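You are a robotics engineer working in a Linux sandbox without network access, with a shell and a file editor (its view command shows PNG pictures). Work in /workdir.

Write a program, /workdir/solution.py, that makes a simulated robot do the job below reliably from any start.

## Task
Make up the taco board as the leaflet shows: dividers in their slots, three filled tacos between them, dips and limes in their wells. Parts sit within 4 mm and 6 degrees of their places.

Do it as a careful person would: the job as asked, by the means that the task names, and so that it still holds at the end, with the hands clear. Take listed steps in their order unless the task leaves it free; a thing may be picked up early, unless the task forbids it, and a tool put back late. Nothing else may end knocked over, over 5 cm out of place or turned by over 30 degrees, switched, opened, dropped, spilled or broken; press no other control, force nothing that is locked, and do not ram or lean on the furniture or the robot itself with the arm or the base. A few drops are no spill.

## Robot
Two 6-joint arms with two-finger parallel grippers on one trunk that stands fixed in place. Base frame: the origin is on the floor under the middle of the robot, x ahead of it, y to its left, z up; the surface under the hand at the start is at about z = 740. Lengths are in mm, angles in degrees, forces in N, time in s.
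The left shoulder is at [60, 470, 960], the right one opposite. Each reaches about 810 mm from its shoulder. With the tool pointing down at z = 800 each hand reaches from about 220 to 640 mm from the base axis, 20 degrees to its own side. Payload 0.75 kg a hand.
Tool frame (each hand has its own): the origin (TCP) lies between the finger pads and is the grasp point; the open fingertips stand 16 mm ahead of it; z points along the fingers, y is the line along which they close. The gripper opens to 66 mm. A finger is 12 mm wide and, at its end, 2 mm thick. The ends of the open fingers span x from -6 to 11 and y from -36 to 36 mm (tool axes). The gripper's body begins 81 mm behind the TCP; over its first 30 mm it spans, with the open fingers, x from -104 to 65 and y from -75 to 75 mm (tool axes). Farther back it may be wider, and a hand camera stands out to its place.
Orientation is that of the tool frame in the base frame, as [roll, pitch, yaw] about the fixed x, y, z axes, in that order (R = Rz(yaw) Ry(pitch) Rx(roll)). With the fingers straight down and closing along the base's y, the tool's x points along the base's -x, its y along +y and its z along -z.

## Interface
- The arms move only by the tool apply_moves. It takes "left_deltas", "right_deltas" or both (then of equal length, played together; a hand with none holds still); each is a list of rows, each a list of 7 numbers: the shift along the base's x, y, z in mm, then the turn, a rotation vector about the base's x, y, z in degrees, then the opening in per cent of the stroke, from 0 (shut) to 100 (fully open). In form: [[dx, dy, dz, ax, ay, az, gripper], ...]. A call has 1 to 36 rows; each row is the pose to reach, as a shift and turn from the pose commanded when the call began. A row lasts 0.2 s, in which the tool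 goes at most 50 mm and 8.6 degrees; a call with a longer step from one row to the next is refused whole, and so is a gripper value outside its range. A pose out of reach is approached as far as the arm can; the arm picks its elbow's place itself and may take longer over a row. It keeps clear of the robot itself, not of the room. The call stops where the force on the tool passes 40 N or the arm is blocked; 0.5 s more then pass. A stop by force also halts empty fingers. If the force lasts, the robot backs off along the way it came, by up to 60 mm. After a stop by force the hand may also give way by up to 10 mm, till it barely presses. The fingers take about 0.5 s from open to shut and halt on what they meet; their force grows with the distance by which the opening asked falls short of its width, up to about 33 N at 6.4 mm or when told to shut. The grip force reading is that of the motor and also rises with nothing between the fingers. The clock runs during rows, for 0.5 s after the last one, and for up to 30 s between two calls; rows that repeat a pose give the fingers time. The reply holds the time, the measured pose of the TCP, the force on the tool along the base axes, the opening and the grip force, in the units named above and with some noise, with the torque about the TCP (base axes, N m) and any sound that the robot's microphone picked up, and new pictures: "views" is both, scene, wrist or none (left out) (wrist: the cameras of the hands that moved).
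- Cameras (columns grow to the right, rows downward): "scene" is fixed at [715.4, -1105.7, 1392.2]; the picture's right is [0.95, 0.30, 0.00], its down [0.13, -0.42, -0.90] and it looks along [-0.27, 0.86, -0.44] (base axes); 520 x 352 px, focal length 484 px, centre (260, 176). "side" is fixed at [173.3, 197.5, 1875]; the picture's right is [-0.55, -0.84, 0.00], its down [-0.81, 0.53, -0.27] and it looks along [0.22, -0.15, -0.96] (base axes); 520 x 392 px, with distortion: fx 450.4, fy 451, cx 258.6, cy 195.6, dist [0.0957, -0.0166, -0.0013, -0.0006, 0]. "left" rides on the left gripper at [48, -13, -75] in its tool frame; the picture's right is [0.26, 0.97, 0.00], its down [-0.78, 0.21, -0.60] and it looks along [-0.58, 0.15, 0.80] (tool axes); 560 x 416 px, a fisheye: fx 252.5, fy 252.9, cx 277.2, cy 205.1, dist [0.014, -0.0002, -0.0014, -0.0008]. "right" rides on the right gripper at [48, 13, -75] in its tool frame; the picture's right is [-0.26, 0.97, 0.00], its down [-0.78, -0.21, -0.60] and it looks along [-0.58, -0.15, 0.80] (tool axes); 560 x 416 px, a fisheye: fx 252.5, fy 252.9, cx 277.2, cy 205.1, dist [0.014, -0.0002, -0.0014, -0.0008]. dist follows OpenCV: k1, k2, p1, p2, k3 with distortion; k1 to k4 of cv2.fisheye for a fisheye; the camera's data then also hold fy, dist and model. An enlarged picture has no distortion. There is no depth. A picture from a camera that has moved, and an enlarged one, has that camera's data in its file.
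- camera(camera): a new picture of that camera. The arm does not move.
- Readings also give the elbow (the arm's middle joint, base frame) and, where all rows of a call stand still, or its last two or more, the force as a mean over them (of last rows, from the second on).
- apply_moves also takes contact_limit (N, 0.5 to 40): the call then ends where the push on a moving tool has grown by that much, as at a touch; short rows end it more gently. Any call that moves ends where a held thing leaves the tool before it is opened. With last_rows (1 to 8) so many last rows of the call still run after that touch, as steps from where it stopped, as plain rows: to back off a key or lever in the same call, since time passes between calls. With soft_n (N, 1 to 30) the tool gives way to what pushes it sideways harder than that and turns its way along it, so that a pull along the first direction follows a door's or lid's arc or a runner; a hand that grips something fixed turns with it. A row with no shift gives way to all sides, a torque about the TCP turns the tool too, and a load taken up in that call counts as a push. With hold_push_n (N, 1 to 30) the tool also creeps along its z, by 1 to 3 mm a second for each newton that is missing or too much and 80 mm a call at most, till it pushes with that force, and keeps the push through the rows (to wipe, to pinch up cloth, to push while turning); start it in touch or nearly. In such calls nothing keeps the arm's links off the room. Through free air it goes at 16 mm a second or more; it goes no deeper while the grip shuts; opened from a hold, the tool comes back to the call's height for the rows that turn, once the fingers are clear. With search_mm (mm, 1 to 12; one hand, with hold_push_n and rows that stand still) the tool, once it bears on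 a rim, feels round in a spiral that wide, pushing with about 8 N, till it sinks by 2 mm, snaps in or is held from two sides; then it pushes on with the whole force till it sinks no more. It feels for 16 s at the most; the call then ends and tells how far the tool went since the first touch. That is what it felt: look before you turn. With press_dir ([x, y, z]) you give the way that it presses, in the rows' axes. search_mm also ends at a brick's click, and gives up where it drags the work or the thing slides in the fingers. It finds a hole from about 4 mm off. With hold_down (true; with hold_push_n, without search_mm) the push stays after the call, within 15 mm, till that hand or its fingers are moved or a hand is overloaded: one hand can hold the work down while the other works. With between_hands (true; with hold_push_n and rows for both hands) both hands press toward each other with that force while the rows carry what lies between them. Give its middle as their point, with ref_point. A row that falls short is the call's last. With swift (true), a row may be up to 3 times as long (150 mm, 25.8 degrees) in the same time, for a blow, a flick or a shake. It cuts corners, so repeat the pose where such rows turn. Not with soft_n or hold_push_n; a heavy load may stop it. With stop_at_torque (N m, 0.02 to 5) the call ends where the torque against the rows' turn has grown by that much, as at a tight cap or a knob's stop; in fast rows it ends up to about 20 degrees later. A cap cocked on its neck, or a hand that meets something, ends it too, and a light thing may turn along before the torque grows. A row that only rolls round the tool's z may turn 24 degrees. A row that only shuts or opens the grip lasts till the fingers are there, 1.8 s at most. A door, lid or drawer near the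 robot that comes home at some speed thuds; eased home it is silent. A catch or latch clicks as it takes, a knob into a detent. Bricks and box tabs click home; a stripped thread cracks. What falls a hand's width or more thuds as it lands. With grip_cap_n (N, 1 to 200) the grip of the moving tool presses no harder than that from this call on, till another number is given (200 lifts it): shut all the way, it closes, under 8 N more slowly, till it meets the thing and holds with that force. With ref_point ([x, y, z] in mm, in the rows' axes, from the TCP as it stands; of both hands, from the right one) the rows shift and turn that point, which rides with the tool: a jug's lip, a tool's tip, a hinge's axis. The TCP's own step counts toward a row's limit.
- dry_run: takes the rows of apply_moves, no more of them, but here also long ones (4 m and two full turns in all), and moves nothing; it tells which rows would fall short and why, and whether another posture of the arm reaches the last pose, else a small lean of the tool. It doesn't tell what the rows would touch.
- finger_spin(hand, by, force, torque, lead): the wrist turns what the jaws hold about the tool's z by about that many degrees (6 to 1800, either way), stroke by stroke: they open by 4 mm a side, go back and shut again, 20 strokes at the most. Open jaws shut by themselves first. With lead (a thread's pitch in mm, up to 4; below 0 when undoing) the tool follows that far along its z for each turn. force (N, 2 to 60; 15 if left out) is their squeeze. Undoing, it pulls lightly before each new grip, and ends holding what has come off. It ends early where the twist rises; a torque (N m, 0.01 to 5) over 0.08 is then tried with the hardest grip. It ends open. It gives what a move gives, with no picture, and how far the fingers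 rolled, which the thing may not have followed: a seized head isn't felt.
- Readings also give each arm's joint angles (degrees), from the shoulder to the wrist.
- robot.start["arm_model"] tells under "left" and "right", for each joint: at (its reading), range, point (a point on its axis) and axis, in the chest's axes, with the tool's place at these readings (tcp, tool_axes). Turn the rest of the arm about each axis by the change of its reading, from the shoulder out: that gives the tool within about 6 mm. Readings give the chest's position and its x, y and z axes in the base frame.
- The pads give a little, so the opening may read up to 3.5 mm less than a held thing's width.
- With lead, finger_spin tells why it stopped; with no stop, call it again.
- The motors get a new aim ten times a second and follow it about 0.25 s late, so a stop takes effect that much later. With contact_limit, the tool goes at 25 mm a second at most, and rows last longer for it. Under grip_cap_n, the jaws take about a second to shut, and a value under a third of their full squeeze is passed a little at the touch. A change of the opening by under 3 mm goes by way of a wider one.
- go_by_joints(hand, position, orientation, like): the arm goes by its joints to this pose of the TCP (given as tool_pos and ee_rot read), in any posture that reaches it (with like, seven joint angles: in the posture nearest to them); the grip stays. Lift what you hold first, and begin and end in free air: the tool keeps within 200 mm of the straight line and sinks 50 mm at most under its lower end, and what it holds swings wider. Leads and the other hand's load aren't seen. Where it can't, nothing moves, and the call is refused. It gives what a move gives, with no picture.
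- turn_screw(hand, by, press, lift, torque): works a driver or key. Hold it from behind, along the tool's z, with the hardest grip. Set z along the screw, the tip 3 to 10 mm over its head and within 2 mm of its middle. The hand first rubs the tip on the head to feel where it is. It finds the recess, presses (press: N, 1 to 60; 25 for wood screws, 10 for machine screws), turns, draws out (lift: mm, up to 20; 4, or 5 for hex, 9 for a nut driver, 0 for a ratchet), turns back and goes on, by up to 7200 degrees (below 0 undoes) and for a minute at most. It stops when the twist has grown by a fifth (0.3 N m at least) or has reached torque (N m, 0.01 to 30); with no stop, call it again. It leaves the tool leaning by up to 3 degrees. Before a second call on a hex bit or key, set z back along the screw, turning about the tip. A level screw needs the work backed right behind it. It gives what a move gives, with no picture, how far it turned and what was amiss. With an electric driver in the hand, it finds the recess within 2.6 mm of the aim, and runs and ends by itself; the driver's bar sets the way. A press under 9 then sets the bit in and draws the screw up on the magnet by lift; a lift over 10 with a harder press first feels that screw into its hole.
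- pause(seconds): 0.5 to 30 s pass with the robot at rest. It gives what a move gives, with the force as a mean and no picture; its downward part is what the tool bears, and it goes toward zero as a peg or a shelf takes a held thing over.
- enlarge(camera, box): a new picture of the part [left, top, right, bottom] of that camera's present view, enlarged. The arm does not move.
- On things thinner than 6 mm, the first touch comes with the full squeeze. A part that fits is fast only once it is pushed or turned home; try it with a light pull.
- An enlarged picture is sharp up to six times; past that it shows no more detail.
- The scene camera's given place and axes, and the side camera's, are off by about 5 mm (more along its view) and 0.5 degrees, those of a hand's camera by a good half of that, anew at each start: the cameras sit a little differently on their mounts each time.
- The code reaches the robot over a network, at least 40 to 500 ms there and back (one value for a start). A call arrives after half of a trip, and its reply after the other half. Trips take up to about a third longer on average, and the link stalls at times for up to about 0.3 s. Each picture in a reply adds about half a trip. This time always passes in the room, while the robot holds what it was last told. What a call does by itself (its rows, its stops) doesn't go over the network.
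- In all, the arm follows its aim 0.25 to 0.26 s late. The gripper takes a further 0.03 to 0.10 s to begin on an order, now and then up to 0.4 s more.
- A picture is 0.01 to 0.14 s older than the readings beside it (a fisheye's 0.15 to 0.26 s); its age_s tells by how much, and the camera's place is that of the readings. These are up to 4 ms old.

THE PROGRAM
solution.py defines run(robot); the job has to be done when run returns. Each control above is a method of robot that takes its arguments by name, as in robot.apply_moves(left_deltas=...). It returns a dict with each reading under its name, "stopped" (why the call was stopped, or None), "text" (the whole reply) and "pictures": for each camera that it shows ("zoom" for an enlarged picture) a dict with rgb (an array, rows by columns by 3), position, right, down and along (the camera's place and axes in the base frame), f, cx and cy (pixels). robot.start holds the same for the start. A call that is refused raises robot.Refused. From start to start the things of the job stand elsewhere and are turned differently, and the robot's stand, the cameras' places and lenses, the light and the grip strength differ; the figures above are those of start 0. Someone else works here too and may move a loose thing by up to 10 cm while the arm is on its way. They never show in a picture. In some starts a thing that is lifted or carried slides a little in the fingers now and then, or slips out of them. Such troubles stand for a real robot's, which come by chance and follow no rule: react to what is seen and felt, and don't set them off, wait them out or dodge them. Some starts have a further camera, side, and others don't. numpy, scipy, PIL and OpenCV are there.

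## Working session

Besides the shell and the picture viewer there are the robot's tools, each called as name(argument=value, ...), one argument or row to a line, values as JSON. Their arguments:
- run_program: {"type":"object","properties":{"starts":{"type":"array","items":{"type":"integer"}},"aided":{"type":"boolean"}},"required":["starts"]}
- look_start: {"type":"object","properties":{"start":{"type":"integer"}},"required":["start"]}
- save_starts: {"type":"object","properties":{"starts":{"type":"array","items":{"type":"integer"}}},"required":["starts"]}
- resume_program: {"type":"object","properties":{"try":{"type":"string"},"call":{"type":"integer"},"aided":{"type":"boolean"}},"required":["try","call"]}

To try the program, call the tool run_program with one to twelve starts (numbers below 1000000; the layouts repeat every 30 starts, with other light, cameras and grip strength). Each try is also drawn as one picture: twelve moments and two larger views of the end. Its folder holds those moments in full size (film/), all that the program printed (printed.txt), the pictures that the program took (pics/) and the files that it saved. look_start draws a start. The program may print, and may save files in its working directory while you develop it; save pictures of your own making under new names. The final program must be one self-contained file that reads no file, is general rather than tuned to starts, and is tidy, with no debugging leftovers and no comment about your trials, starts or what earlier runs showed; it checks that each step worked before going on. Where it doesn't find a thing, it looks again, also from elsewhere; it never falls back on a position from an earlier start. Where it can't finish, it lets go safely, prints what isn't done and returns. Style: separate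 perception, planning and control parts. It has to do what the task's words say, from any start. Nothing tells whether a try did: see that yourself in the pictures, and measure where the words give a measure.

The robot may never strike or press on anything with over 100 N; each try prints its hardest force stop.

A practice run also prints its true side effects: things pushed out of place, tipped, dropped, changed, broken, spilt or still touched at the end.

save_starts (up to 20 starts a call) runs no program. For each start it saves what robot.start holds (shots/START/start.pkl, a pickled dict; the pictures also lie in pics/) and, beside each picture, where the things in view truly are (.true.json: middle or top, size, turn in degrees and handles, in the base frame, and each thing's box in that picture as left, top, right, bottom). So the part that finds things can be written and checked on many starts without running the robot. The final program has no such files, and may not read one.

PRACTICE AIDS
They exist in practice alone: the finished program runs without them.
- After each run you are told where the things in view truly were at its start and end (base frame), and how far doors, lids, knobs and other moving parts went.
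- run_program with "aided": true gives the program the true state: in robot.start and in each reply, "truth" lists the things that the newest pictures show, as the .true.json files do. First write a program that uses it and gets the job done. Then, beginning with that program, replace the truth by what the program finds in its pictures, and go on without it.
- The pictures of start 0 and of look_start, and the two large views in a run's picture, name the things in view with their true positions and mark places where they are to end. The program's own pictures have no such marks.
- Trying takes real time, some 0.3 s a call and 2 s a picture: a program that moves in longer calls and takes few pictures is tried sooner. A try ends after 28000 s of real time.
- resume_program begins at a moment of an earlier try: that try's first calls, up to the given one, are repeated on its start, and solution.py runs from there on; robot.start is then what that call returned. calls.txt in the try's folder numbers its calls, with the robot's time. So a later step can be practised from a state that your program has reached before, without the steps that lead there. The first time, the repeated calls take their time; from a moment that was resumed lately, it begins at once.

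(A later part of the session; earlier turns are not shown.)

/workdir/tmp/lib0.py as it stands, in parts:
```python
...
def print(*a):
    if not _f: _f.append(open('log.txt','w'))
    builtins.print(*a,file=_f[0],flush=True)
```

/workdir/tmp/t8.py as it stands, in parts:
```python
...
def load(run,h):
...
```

View /workdir/tmp/a.png

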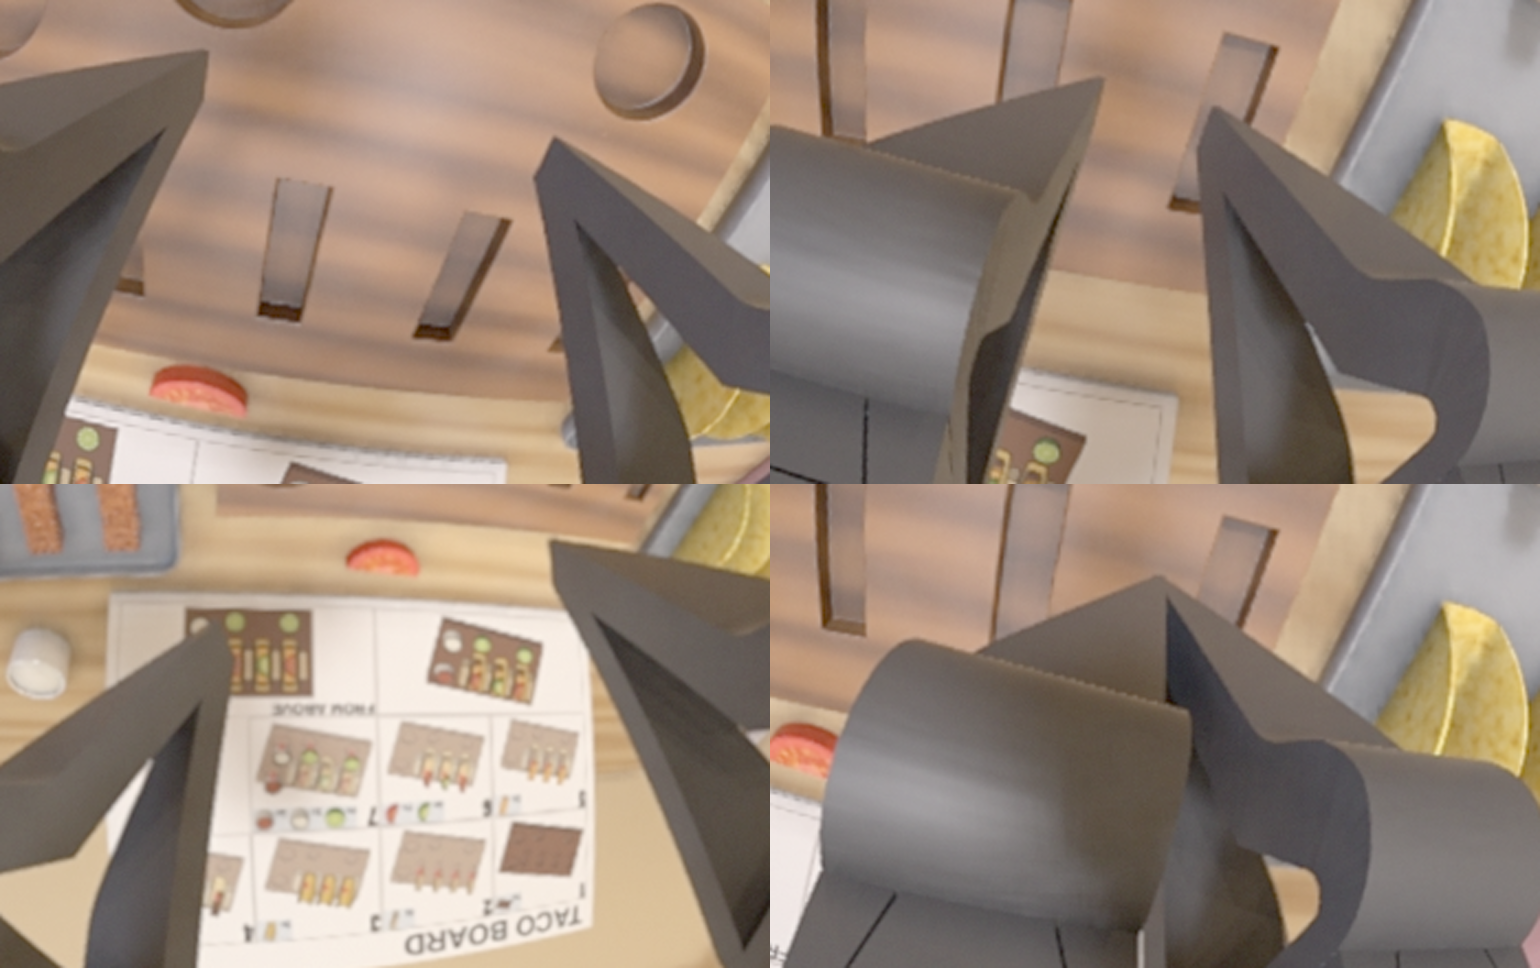

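View /workdir/tmp/b.png

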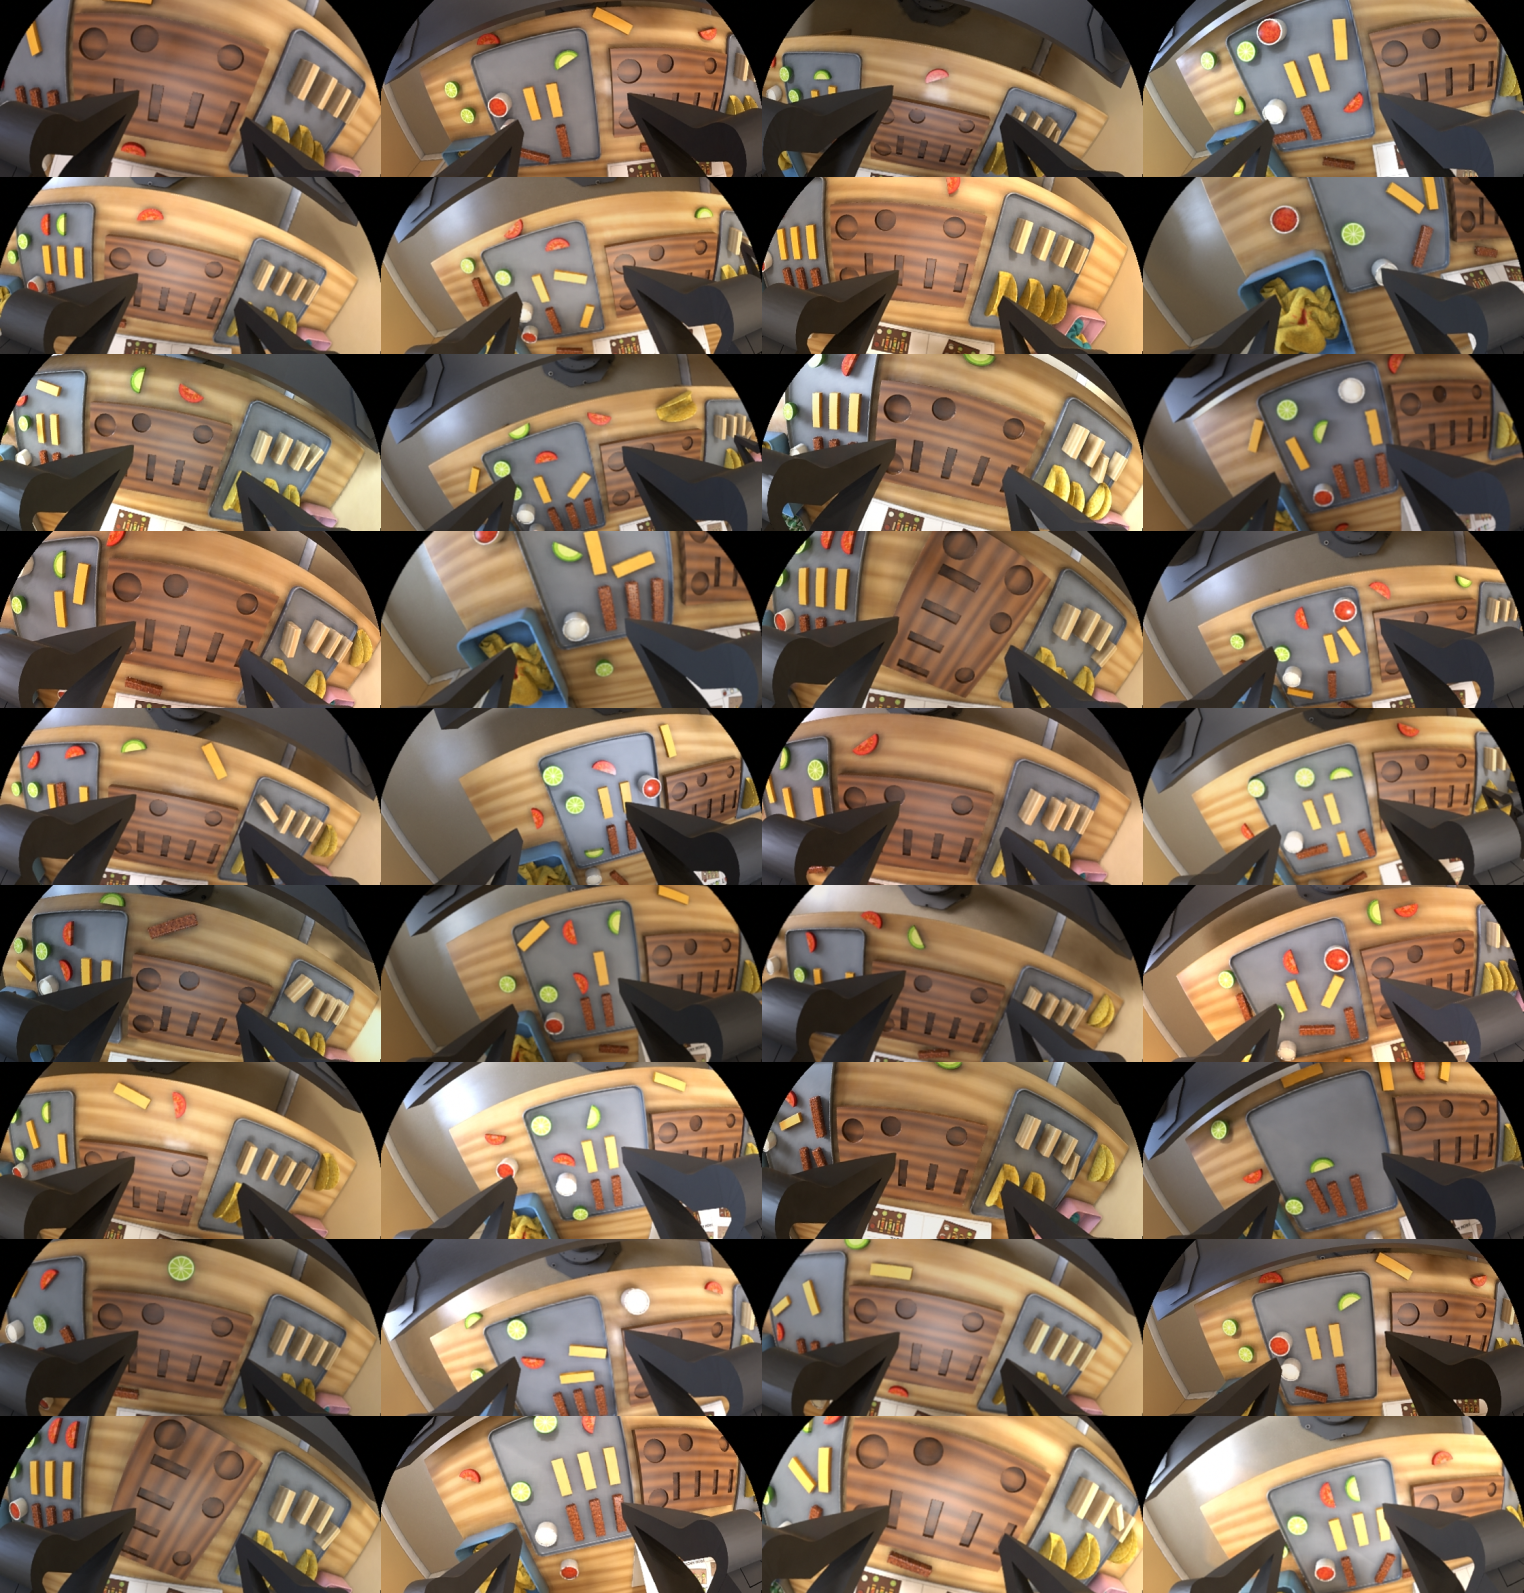

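```bash
cd /workdir; ls tmp runs shots; cat tmp/cam.py tmp/kin.py tmp/lib0.py
```

```text
runs:
003_start0
005_start0
005_start10
005_start3
005_start8
006_start25
007_start2
007_start25
007_start4

shots:
0
1
10
100
11
12
1234
123456
13
14
15
16
17
18
19
2
20
21
217
22
23
24
25
26
27
28
29
3
30
31
4
44
5
500001
5555
6
654321
7
77777
8
9
999999

tmp:
a.png
b.png
bfit.py
cal.pkl
cam.py
kin.py
lib0.py
mont.py
o0.png
o1.png
o2.png
ov.py
plot.py
show.py
t1.py
t10.py
t2.py
t3.py
t4.py
t5.py
t6.py
t7.py
t8.py
t9.py
import numpy as np, cv2, pickle, json, glob
def project(p, X):
    X=np.asarray(X,float)-np.array(p['position'])
    x=X@np.array(p['right']); y=X@np.array(p['down']); z=X@np.array(p['along'])
    m=p.get('model'); fy=p.get('fy',p['f'])
    if m=='fisheye':
        r=np.hypot(x,y); th=np.arctan2(r,z); k=p['dist']
        td=th*(1+k[0]*th**2+k[1]*th**4+k[2]*th**6+k[3]*th**8)
        s=td/np.maximum(r,1e-9); a,b=x*s,y*s
    else:
        a,b=x/z,y/z
        if m=='radial':
            k1,k2,p1,p2,k3=p['dist']; r2=a*a+b*b; g=1+k1*r2+k2*r2**2+k3*r2**3
            a,b=a*g+2*p1*a*b+p2*(r2+2*a*a), b*g+p1*(r2+2*b*b)+2*p2*a*b
    return np.stack([p['f']*a+p['cx'], fy*b+p['cy']],-1)
def ortho(p, x0=130,x1=850,y0=-620,y1=820,z=750,res=2.0):
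    xs=np.arange(x1,x0,-res); ys=np.arange(y1,y0,-res)
    X,Y=np.meshgrid(xs,ys,indexing='ij')
    uv=project(p,np.stack([X,Y,np.full_like(X,z)],-1)).astype(np.float32)
    return cv2.remap(p['rgb'],uv[...,0],uv[...,1],cv2.INTER_CUBIC)[:,:,::-1].copy()
def start(s): return pickle.load(open(f'/workdir/shots/{s}/start.pkl','rb'))
def truth(s): return json.load(open(f'/workdir/shots/{s}/pics/000_scene.true.json'))['things']
import numpy as np
from scipy.spatial.transform import Rotation as Ro
def rx(a): c,s=np.cos(a),np.sin(a); return np.array([[1,0,0],[0,c,-s],[0,s,c]])
def ry(a): c,s=np.cos(a),np.sin(a); return np.array([[c,0,s],[0,1,0],[-s,0,c]])
def rz(a): c,s=np.cos(a),np.sin(a); return np.array([[c,-s,0],[s,c,0],[0,0,1]])
SH={'left':np.array([60,470,960.]),'right':np.array([60,-470,960.])}
L=(305.9,300.0,199.7)
def fk(h,q,L=L):
    R=rz(q[0])@ry(q[1]); p=SH[h]+R[:,2]*L[0]
    R=R@ry(q[2]); p=p+R[:,2]*L[1]
    R=R@rz(q[3])@ry(q[4])@rz(q[5])
    return p+R[:,2]*L[2],R
def ik(h,p,R,L=L):
    w=p-R[:,2]*L[2]-SH[h]; d=np.linalg.norm(w)
    q0=np.arctan2(w[1],w[0]); q2=np.arccos(np.clip((d*d-L[0]**2-L[1]**2)/(2*L[0]*L[1]),-1,1))
    q1=np.arctan2(np.hypot(w[0],w[1]),w[2])-np.arctan2(L[1]*np.sin(q2),L[0]+L[1]*np.cos(q2))
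    M=(rz(q0)@ry(q1+q2)).T@R
    return np.array([q0,q1,q2,np.arctan2(M[1,2],M[0,2]),np.arccos(M[2,2]),np.arctan2(M[2,1],-M[2,0])])
def pose(r,h): return np.array(r[h+'_tool_pos']),Ro.from_euler('xyz',r[h+'_ee_rot'],degrees=True).as_matrix()
def jac(h,q):
    p,R=fk(h,q); J=np.zeros((6,6))
    for i in range(6):
        d=np.zeros(6); d[i]=1e-5; p2,R2=fk(h,q+d); J[:3,i]=(p2-p)/1e-5/1000; J[3:,i]=Ro.from_matrix(R2@R.T).as_rotvec()/1e-5
    return J
import numpy as np, cv2, pickle, time
from scipy.spatial.transform import Rotation as Ro
np.set_printoptions(precision=2,suppress=True,linewidth=200)
DOWN=np.diag([-1.,1.,-1.])
def tool(yaw=0,lean=0,roll=0):
    return Ro.from_euler('z',yaw,degrees=True).as_matrix()@Ro.from_euler('x',roll,degrees=True).as_matrix()@Ro.from_euler('y',-lean,degrees=True).as_matrix()@DOWN
class Rig:
    def __init__(s,robot):
        s.r=robot; s.last=robot.start; s.log=[]; s.n=0
        s.cmd={h:s.pose(h) for h in('left','right')}; s.g={'left':100,'right':100}
        s.log.append(dict(n=0,name='start',kw={},cmd=dict(s.cmd),tag='start',r=robot.start))
    def pose(s,h):
        return np.array(s.last[h+'_tool_pos']), Ro.from_euler('xyz',s.last[h+'_ee_rot'],degrees=True).as_matrix()
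    def call(s,name,tag='',**kw):
        r=getattr(s.r,name)(**kw); s.n+=1
        if 'left_tool_pos' in r: s.last=r
        s.log.append(dict(n=s.n,name=name,kw=kw,cmd=dict(s.cmd),tag=tag,r=r,wall=time.time()))
        return r
    def rows(s,h,p,R,g=None,step=35,astep=7,hold=0):
        p0,R0=s.cmd[h]; p=p0 if p is None else np.array(p,float); R=R0 if R is None else R
        if g is not None: s.g[h]=g
        d=p-p0; w=Ro.from_matrix(R@R0.T).as_rotvec(degrees=True)
        n=int(max(1,np.ceil(np.linalg.norm(d)/step),np.ceil(np.linalg.norm(w)/astep)))
        s.cmd[h]=(p,R)
        return [[*map(float,d*min(k,n)/n),*map(float,w*min(k,n)/n),s.g[h]] for k in range(1,n+1+hold)]
    def go(s,h,p=None,R=None,g=None,step=35,astep=7,hold=0,tag='',**kw):
        rows=s.rows(h,p,R,g,step,astep,hold)
        r=s.call('apply_moves',tag,**{h+'_deltas':rows},**kw)
        s.say(h,tag); return r
    def say(s,h,tag):
        r=s.last; pm,Rm=s.pose(h); p,R=s.cmd[h]
        print(s.n,tag,h,r['time'],'cmd',p,'err',pm-p,Ro.from_matrix(Rm@R.T).as_rotvec(degrees=True),'F',r[h+'_contact_force'],'op',r[h+'_opening'],r[h+'_grip_force'],r['stopped'] or '')
    def save(s):
        pickle.dump(s.log,open('log.pkl','wb'))
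def project(p, X):
    X=np.asarray(X,float)-np.array(p['position'])
    x=X@np.array(p['right']); y=X@np.array(p['down']); z=X@np.array(p['along'])
    m=p.get('model'); fy=p.get('fy',p['f'])
    if m=='fisheye':
        r=np.hypot(x,y); th=np.arctan2(r,z); k=p['dist']
        td=th*(1+k[0]*th**2+k[1]*th**4+k[2]*th**6+k[3]*th**8)
        s=td/np.maximum(r,1e-9); a,b=x*s,y*s
    else:
        a,b=x/z,y/z
        if m=='radial':
            k1,k2,p1,p2,k3=p['dist']; r2=a*a+b*b; g=1+k1*r2+k2*r2**2+k3*r2**3
            a,b=a*g+2*p1*a*b+p2*(r2+2*a*a), b*g+p1*(r2+2*b*b)+2*p2*a*b
    return np.stack([p['f']*a+p['cx'], fy*b+p['cy']],-1)
def zoom(g,cam,X,half,tag,p=None):
    p=p or g.r.start['pictures'][cam]; uv=project(p,X); h,w=p['rgb'].shape[:2]
    r=half*p['f']/np.linalg.norm(np.array(X)-p['position']); a=1 if cam in('left','right') else h/w
    try: return g.call('enlarge',tag,camera=cam,box=[float(max(0,uv[0]-r)),float(max(0,uv[1]-r*a)),float(min(w,uv[0]+r)),float(min(h,uv[1]+r*a))])
    except Exception as e: print(tag,e)
import builtins
_f=[]
def print(*a):
    if not _f: _f.append(open('log.txt','w'))
    builtins.print(*a,file=_f[0],flush=True)
```

```bash
cd /workdir; cat tmp/bfit.py tmp/t6.py; cat tmp/show.py tmp/mont.py
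```

```text
import sys,pickle; sys.path.insert(0,'/workdir/tmp')
from cam import *
from kin import *
from scipy.optimize import least_squares
np.set_printoptions(precision=2,suppress=True,linewidth=200)
def loop(P,step=4):
    pts=[];tan=[]
    for a,b in zip(P,np.roll(P,-1,0)):
        n=max(1,int(np.linalg.norm(b-a)/step))
        for t in (np.arange(n)+.5)/n: pts.append(a+t*(b-a)); tan.append((b-a)/np.linalg.norm(b-a))
    return np.array(pts),np.array(tan)
def rect(x,y,a,b): return np.array([[x-a,y-b,24],[x+a,y-b,24],[x+a,y+b,24],[x-a,y+b,24.]])
def circ(x,y,r): t=np.arange(48)*np.pi/24; return np.stack([x+r*np.cos(t),y+r*np.sin(t),24+0*t],1)
holes=[rect(33,y,35.8,9.8) for y in(136,68,0,-68)]+[circ(-74,102,21.85),circ(-74,-34,21.85),circ(60,-120,27.85),circ(-58,-120,27.85)]
loops=[loop(rect(0,0,110,160),6)]+[loop(h[::-1]) for h in holes]
PT=np.vstack([l[0] for l in loops]); TN=np.vstack([l[1] for l in loops]); OUT=np.arange(len(PT))<len(loops[0][0])
def moved(p,v):
    R=Ro.from_rotvec(v[3:],degrees=True); q=dict(p); q['position']=p['position']+v[:3]
    for k in('right','down','along'): q[k]=R.apply(p[k])
    return q
def fit(p,b):
    Rb=rz(np.radians(b['yaw']+90)); tb=np.r_[b['centre'][:2],740]
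    W=lambda X:X@Rb.T+tb
    im=np.log(cv2.GaussianBlur(p['rgb'].astype('f4'),(0,0),0.7)+15)
    dark=cv2.dilate(cv2.morphologyEx(((p['rgb'].max(2)<75)&(p['rgb'][...,0].astype(int)-p['rgb'][...,2]<18)).astype('u1'),cv2.MORPH_OPEN,np.ones((5,5))),np.ones((7,7))).astype('f4')
    hue=im[...,0]-1.45*im[...,1]+.45*im[...,2]; lum=im.mean(2)
    # coarse
    best=(-1e9,)
    T=np.zeros((130,180),'f4'); H=T.copy()
    cv2.rectangle(T,(10,10),(169,119),1,-1); T=T-cv2.GaussianBlur(T,(0,0),5)
    for h in holes: cv2.fillPoly(H,[np.round(np.stack([h[:,1]/2+90,h[:,0]/2+65],1)).astype('i4')],-1)
    H=H-cv2.GaussianBlur(H,(0,0),5)
    for a in range(-8,9,2):
        X,Y=np.meshgrid(np.arange(-170,170,2.),np.arange(-220,220,2.),indexing='ij')
        uv=project(p,W(np.stack([X,Y,24+0*X],-1)@rz(np.radians(a)).T)).astype('f4')
        g=lambda i,bv=0:cv2.remap(i,uv[...,0],uv[...,1],1,borderValue=bv)
        ok=1-g(dark,1); hp=lambda i:(g(i)-cv2.GaussianBlur(g(i)*ok,(0,0),6)/(cv2.GaussianBlur(ok,(0,0),6)+1e-3))*ok
        s=cv2.matchTemplate(np.clip(hp(hue),-.1,.1)*3,T,cv2.TM_CCORR)+cv2.matchTemplate(np.clip(hp(lum),-.3,.3),H,cv2.TM_CCORR)
        i,j=np.unravel_index(s.argmax(),s.shape)
        if s.max()>best[0]: best=(s.max(),a,np.array([(i-20)*2,(j-20)*2,0.]))
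    _,a,d=best; Ra=rz(np.radians(-a)); c=W(d@Ra)
    v=np.r_[Ra@(p['position']-c)+tb-p['position'],0,0,-a]
    P=W(PT); P2=W(PT+TN)
    for rng in (12,10,8,6,4,3,2,2):
        q=moved(p,v); uv=project(q,P); t=project(q,P2)-uv; t/=np.linalg.norm(t,axis=1)[:,None]; n=np.stack([-t[:,1],t[:,0]],1)
        s=np.arange(-rng-1,rng+1.1,.5); S=(uv[:,None]+s[None,:,None]*n[:,None]).astype('f4')
        g=lambda i,bv=0:np.mean([cv2.remap(i,(S[...,0]+k*t[:,:1]).astype('f4'),(S[...,1]+k*t[:,1:]).astype('f4'),cv2.INTER_CUBIC,borderValue=bv) for k in(-1.5,0,1.5)],0)
        ok=g(dark,1).max(1)<.1
        side=np.einsum('ij,ij->i',np.cross(TN,[0,0,1])@Rb.T,q['position']-P)>0
        ok&=~(OUT&side)
        G=np.where(OUT[:,None],-np.gradient(g(hue),axis=1)*3,-np.gradient(g(lum),axis=1))
        k=G[:,1:-1].argmax(1)+1; i=np.arange(len(k)); a,b_,c=G[i,k-1],G[i,k],G[i,k+1]
        off=s[k]+.25*np.clip((a-c)/(a-2*b_+c-1e-9),-1,1); ok&=b_>.012
        tg=uv+off[:,None]*n
        o=least_squares(lambda v:np.r_[((project(moved(p,v),P[ok])-tg[ok])*n[ok]).sum(1),v[:3]/20,v[3:]/5],v,loss='cauchy',f_scale=rng/5); v=o.x
    vis=p['rgb'][:,:,::-1].copy()
    for u in project(moved(p,v),P[ok]): cv2.circle(vis,tuple(np.round(u).astype(int)),0,(0,255,0),-1)
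    return v,np.median(abs(o.fun)),ok.sum(),vis,np.sqrt(np.diag(np.linalg.inv(o.jac.T@o.jac)))*.5
if __name__=='__main__':
    from mont import mont
    ims=[];D={}
    for run in sys.argv[1:]:
        L=pickle.load(open(run+'/log.pkl','rb')); b=L[0]['r']['truth'][0]
        for l in L:
            for h,p in l['r'].get('pictures',{}).items():
                if h not in('left','right'): continue
                v,m,n,vis,sd=fit(p,b); ims.append(vis); t,R=pose(l['r'],h)
                dt=Ro.from_rotvec(v[3:],degrees=True).apply(t-p['position'])+p['position']+v[:3]-t
                D.setdefault((run,h),[]).append(dict(v=v,t=t,R=R,pos=p['position'],m=m,n=n,sd=sd,F=l['r'][h+'_contact_force'],T=l['r'][h+'_wrist_torque'],cmd=l['cmd'][h]))
                print(run[-2:],l['n'],h[0],'dTCP',dt.round(1),'rot',v[3:],'toolrot',R.T@v[3:],'%.2f'%m,n, sd.max().round(1))
    pickle.dump(D,open('/workdir/tmp/cal.pkl','wb'))
    mont(ims[:12],'/workdir/tmp/a.png',3,.9)
import sys,pickle; sys.path.insert(0,'/workdir/tmp')
from kin import *
from scipy.optimize import least_squares
np.set_printoptions(precision=2,suppress=True,linewidth=200)
D=pickle.load(open('tmp/cal.pkl','rb')); LL=np.array((305.9,300,199.7))
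names=dict(q=(6,3),m=(3,4),mr=(3,.3),b=(3,10),L=(2,2),fl=(3,1),tilt=(2,.3),bl=(6,.3))
for use in(['q','m','mr','b'],['q','m','mr','b','fl'],['q','m','mr','b','fl','L'],['q','m','mr','b','fl','bl'],['q','m','mr','b','fl','tilt']):
  allr=[]; print(use)
  for (run,h),ds in D.items():
    def un(x):
        P={};i=0
        for k,(n,s) in names.items():
            if k in use: P[k]=x[i:i+n]*s; i+=n
            else: P[k]=np.zeros(n)
        return P
    def res(x,raw=False):
        out=[];P=un(x)
        for d in ds:
            q=ik(h,d['t'],d['R'],LL); qc=ik(h,*d['cmd'],LL)
            s1,s2=np.sin(q[1]),np.sin(q[1]+q[2])
            dq=P['q']+np.array([0,P['fl'][0]*(s1+.6*s2),P['fl'][1]*s2,0,P['fl'][2]*(d['R'][:2,2]@[np.cos(q[0]),np.sin(q[0])]),0])+P['bl']*np.tanh(np.degrees(q-qc)*2)
            t,R=fk(h,q+np.radians(dq),LL+np.r_[P['L'],0])
            T=Ro.from_rotvec(np.r_[P['tilt'],0],degrees=True).as_matrix(); t=SH[h]+T@(t-SH[h]); R=T@R
            c=t+R@(d['R'].T@(d['pos']-d['t'])+P['m']); Rc=R@Ro.from_rotvec(P['mr'],degrees=True).as_matrix()
            c=c+P['b']
            Rt=Ro.from_rotvec(d['v'][3:],degrees=True).as_matrix()@d['R']; ct=d['pos']+d['v'][:3]
            a=Rt.T@(np.r_[430,90,764]-ct)
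            e=np.r_[ct+Rt@a-(c+Rc@a),Ro.from_matrix(Rt@Rc.T).as_rotvec(degrees=True)]
            out.append(e if raw else e/[.3,.3,.3,.15,.15,.1])
        if raw: return np.array(out)
        return np.r_[np.ravel(out),x]
    o=least_squares(res,np.zeros(sum(names[k][0] for k in use)),loss='soft_l1'); allr.append(res(o.x,True))
    if len(use)==5: print(run[-2:],h[0],*[f'{k} {v.round(1)}' for k,v in un(o.x).items() if k in use])
  print('   rms',np.vstack(allr).std(0))
import sys,pickle,re,cv2; sys.path.insert(0,'/workdir/tmp')
from mont import mont
L=pickle.load(open(sys.argv[1]+'/log.pkl','rb')); ims=[]
for l in L:
    if re.fullmatch(sys.argv[2],l['tag']):
        for p in l['r'].get('pictures',{}).values():
            i=p['rgb'][:,:,::-1].copy(); cv2.putText(i,f"{l['n']} {l['tag']}",(3,15),0,0.5,(255,255,255),1); ims.append(i)
mont(ims,'/workdir/tmp/'+(sys.argv[5] if len(sys.argv)>5 else 'a')+'.png',int(sys.argv[3]),float(sys.argv[4]))
import sys, cv2, numpy as np
def mont(files, out, cols=2, scale=1.0):
    ims=[cv2.imread(f) if isinstance(f,str) else f for f in files]
    if scale!=1: ims=[cv2.resize(i,None,fx=scale,fy=scale,interpolation=cv2.INTER_AREA if scale<1 else cv2.INTER_CUBIC) for i in ims]
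    h=max(i.shape[0] for i in ims); w=max(i.shape[1] for i in ims)
    rows=(len(ims)+cols-1)//cols
    M=np.zeros((rows*h,cols*w,3),np.uint8)
    for k,i in enumerate(ims):
        M[k//cols*h:k//cols*h+i.shape[0], k%cols*w:k%cols*w+i.shape[1]]=i
    cv2.imwrite(out,M)
if __name__=='__main__':
    mont(sys.argv[4:], sys.argv[1], int(sys.argv[2]), float(sys.argv[3]))
```

View /workdir/start0/pics/000_side.png

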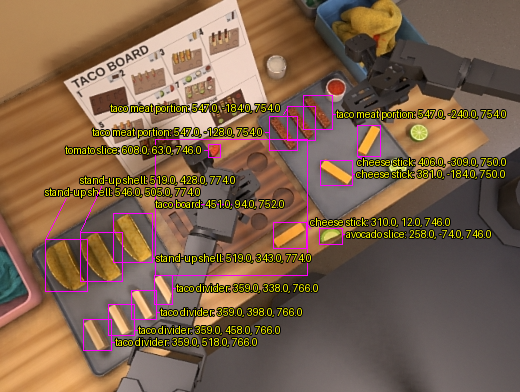

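```bash
cd /workdir; python3 - <<'E'
import pickle
L=pickle.load(open('runs/006_start25/log.pkl','rb'))
print([ (l['n'],l['tag']) for l in L])
E
python3 tmp/show.py runs/006_start25 't_.*|s_.*' 5 0.6 a; cat shots/0/pics/000_scene.true.json | head -c 1500; ls start0/pics shots/0/pics
```

```text
[(0, 'start'), (1, ''), (2, ''), (3, 'board'), (4, 'board0'), (5, 'board1'), (6, 'board2'), (7, 'board3'), (8, 't_shell'), (9, 's_shell'), (10, 't_div'), (11, 's_div'), (12, 't_meat'), (13, 's_meat'), (14, 't_avo'), (15, 's_avo'), (16, 't_tom'), (17, 's_tom'), (18, 't_dip'), (19, 's_dip'), (20, 't_cream'), (21, 's_cream'), (22, 't_lime'), (23, 's_lime'), (24, 't_lime2'), (25, 's_lime2'), (26, 't_cheese'), (27, 's_cheese'), (28, 's_well'), (29, 's_slot'), (30, ''), (31, 'f_-25_100'), (32, ''), (33, 'f_65_100'), (34, ''), (35, 'f_65_37'), (36, ''), (37, 'f_155_37'), (38, 'f_all'), (39, ''), (40, ''), (41, 'leaf'), (42, 'leaf2')]
{"time_s": 0.0, "things": [{"name": "taco board", "centre": [451.0, 94.0, 752.0], "size": [320.0, 220.0, 24.0], "yaw": -89.0, "tilt": 0, "foot_top_z": [740.0, 764.0], "box": [248, 159, 348, 225]}, {"name": "taco divider", "centre": [359.0, 518.0, 766.0], "size": [18.0, 70.0, 44.0], "yaw": -90.0, "tilt": 0, "foot_top_z": [744.0, 788.0], "box": [295, 123, 314, 138]}, {"name": "taco divider", "centre": [359.0, 458.0, 766.0], "size": [18.0, 70.0, 44.0], "yaw": -90.0, "tilt": 0, "foot_top_z": [744.0, 788.0], "box": [290, 129, 311, 144]}, {"name": "taco divider", "centre": [359.0, 398.0, 766.0], "size": [18.0, 70.0, 44.0], "yaw": -90.0, "tilt": 0, "foot_top_z": [744.0, 788.0], "box": [286, 134, 307, 150]}, {"name": "taco divider", "centre": [359.0, 338.0, 766.0], "size": [18.0, 70.0, 44.0], "yaw": -90.0, "tilt": 0, "foot_top_z": [744.0, 788.0], "box": [281, 141,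 303, 157]}, {"name": "stand-up shell", "centre": [546.0, 505.0, 774.0], "size": [51.0, 124.0, 59.0], "yaw": 86.0, "tilt": 0, "foot_top_z": [744.0, 803.0], "box": [343, 125, 373, 147]}, {"name": "taco meat portion", "centre": [547.0, -128.0, 754.0], "size": [25.0, 99.0, 20.0], "yaw": -90.0, "tilt": 0, "foot_top_z": [744.0, 764.0], "box": [298, 225, 340, 243]}, {"name": "cheese stick", "centre": [310.0, 12.0, 746.0], "size": [24.0, 84.0, 12.0], "yaw": 180.0, "tilt": 0, "foot_top_z": [740.0, 752.0], "box": [237, 187, 255, 206]}, {"name": "tomato slice", "centre": [608.0, 63.0, 746.0], "size": [25.0, 58.0, 12.0], "yaw": 175.0, shots/0/pics:
000_left.json
000_left.png
000_left.true.json
000_right.json
000_right.png
000_right.true.json
000_scene.json
000_scene.png
000_scene.true.json
000_side.json
000_side.png
000_side.true.json

start0/pics:
000_left.json
000_left.png
000_right.json
000_right.png
000_scene.json
000_scene.png
000_side.json
000_side.png
```

View /workdir/tmp/a.png

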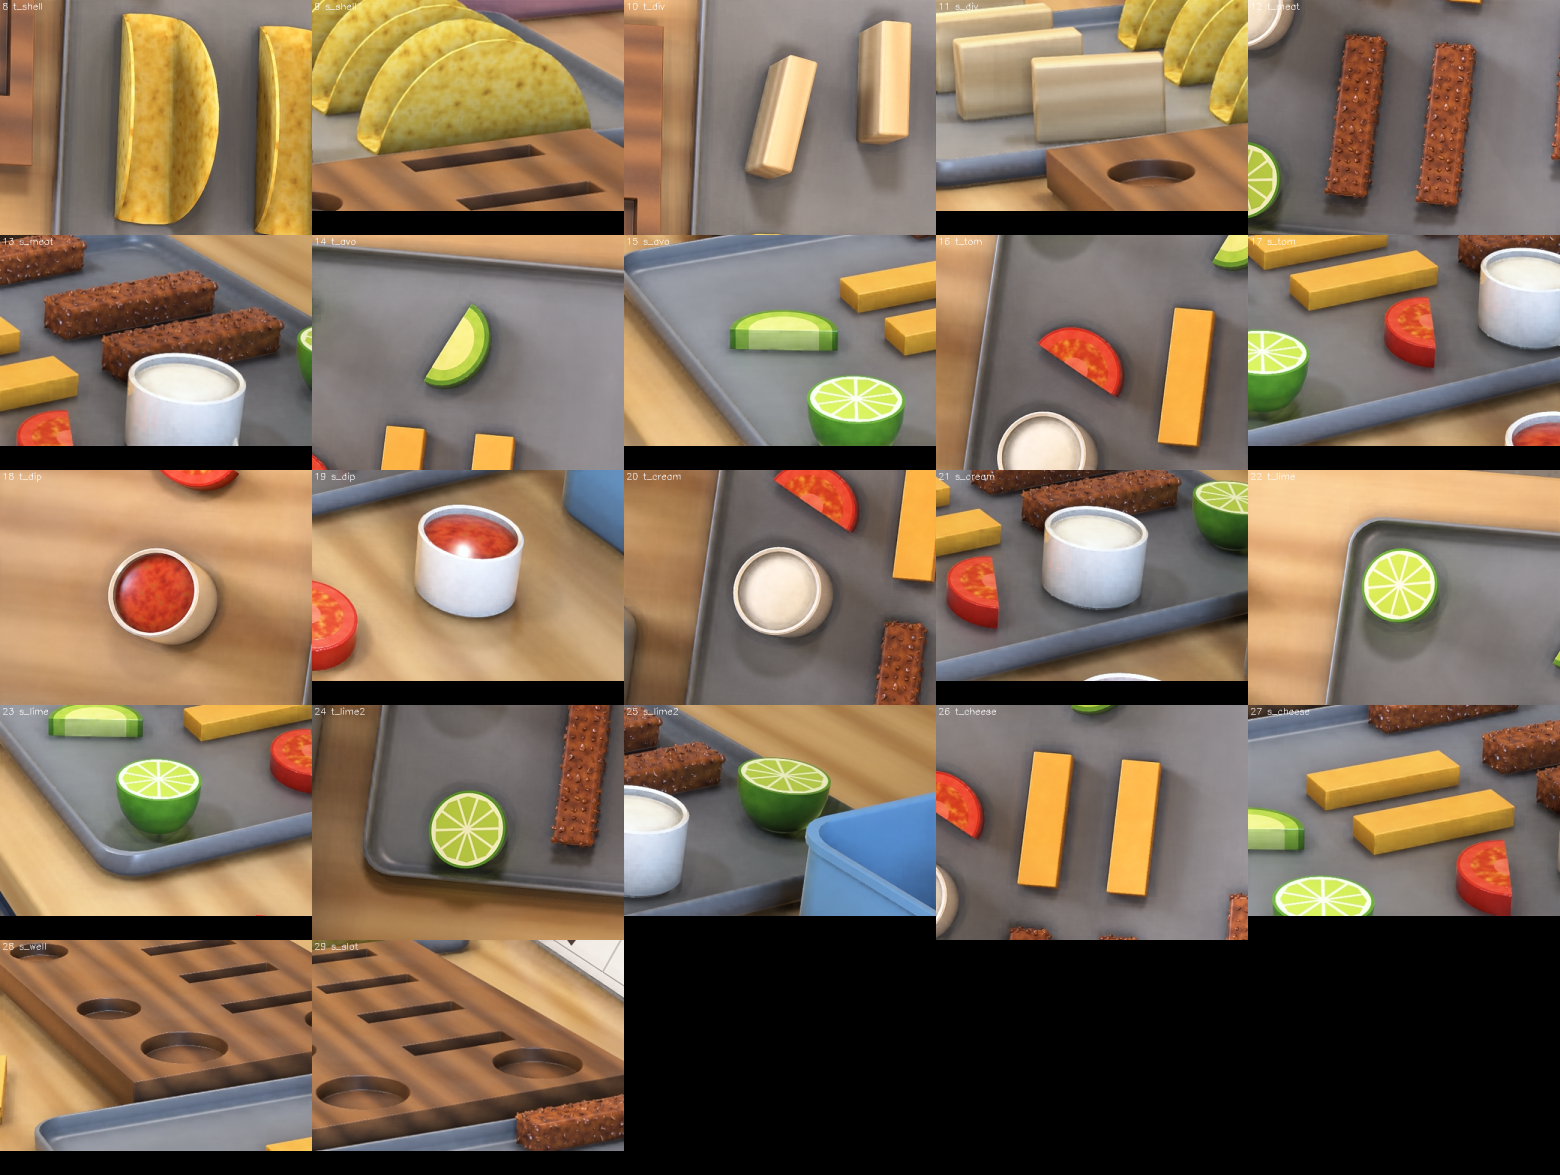

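```bash
cd /workdir; python3 tmp/show.py runs/006_start25 'leaf.*|board|f_all' 2 1.2 b
```

```text
(no output)
```

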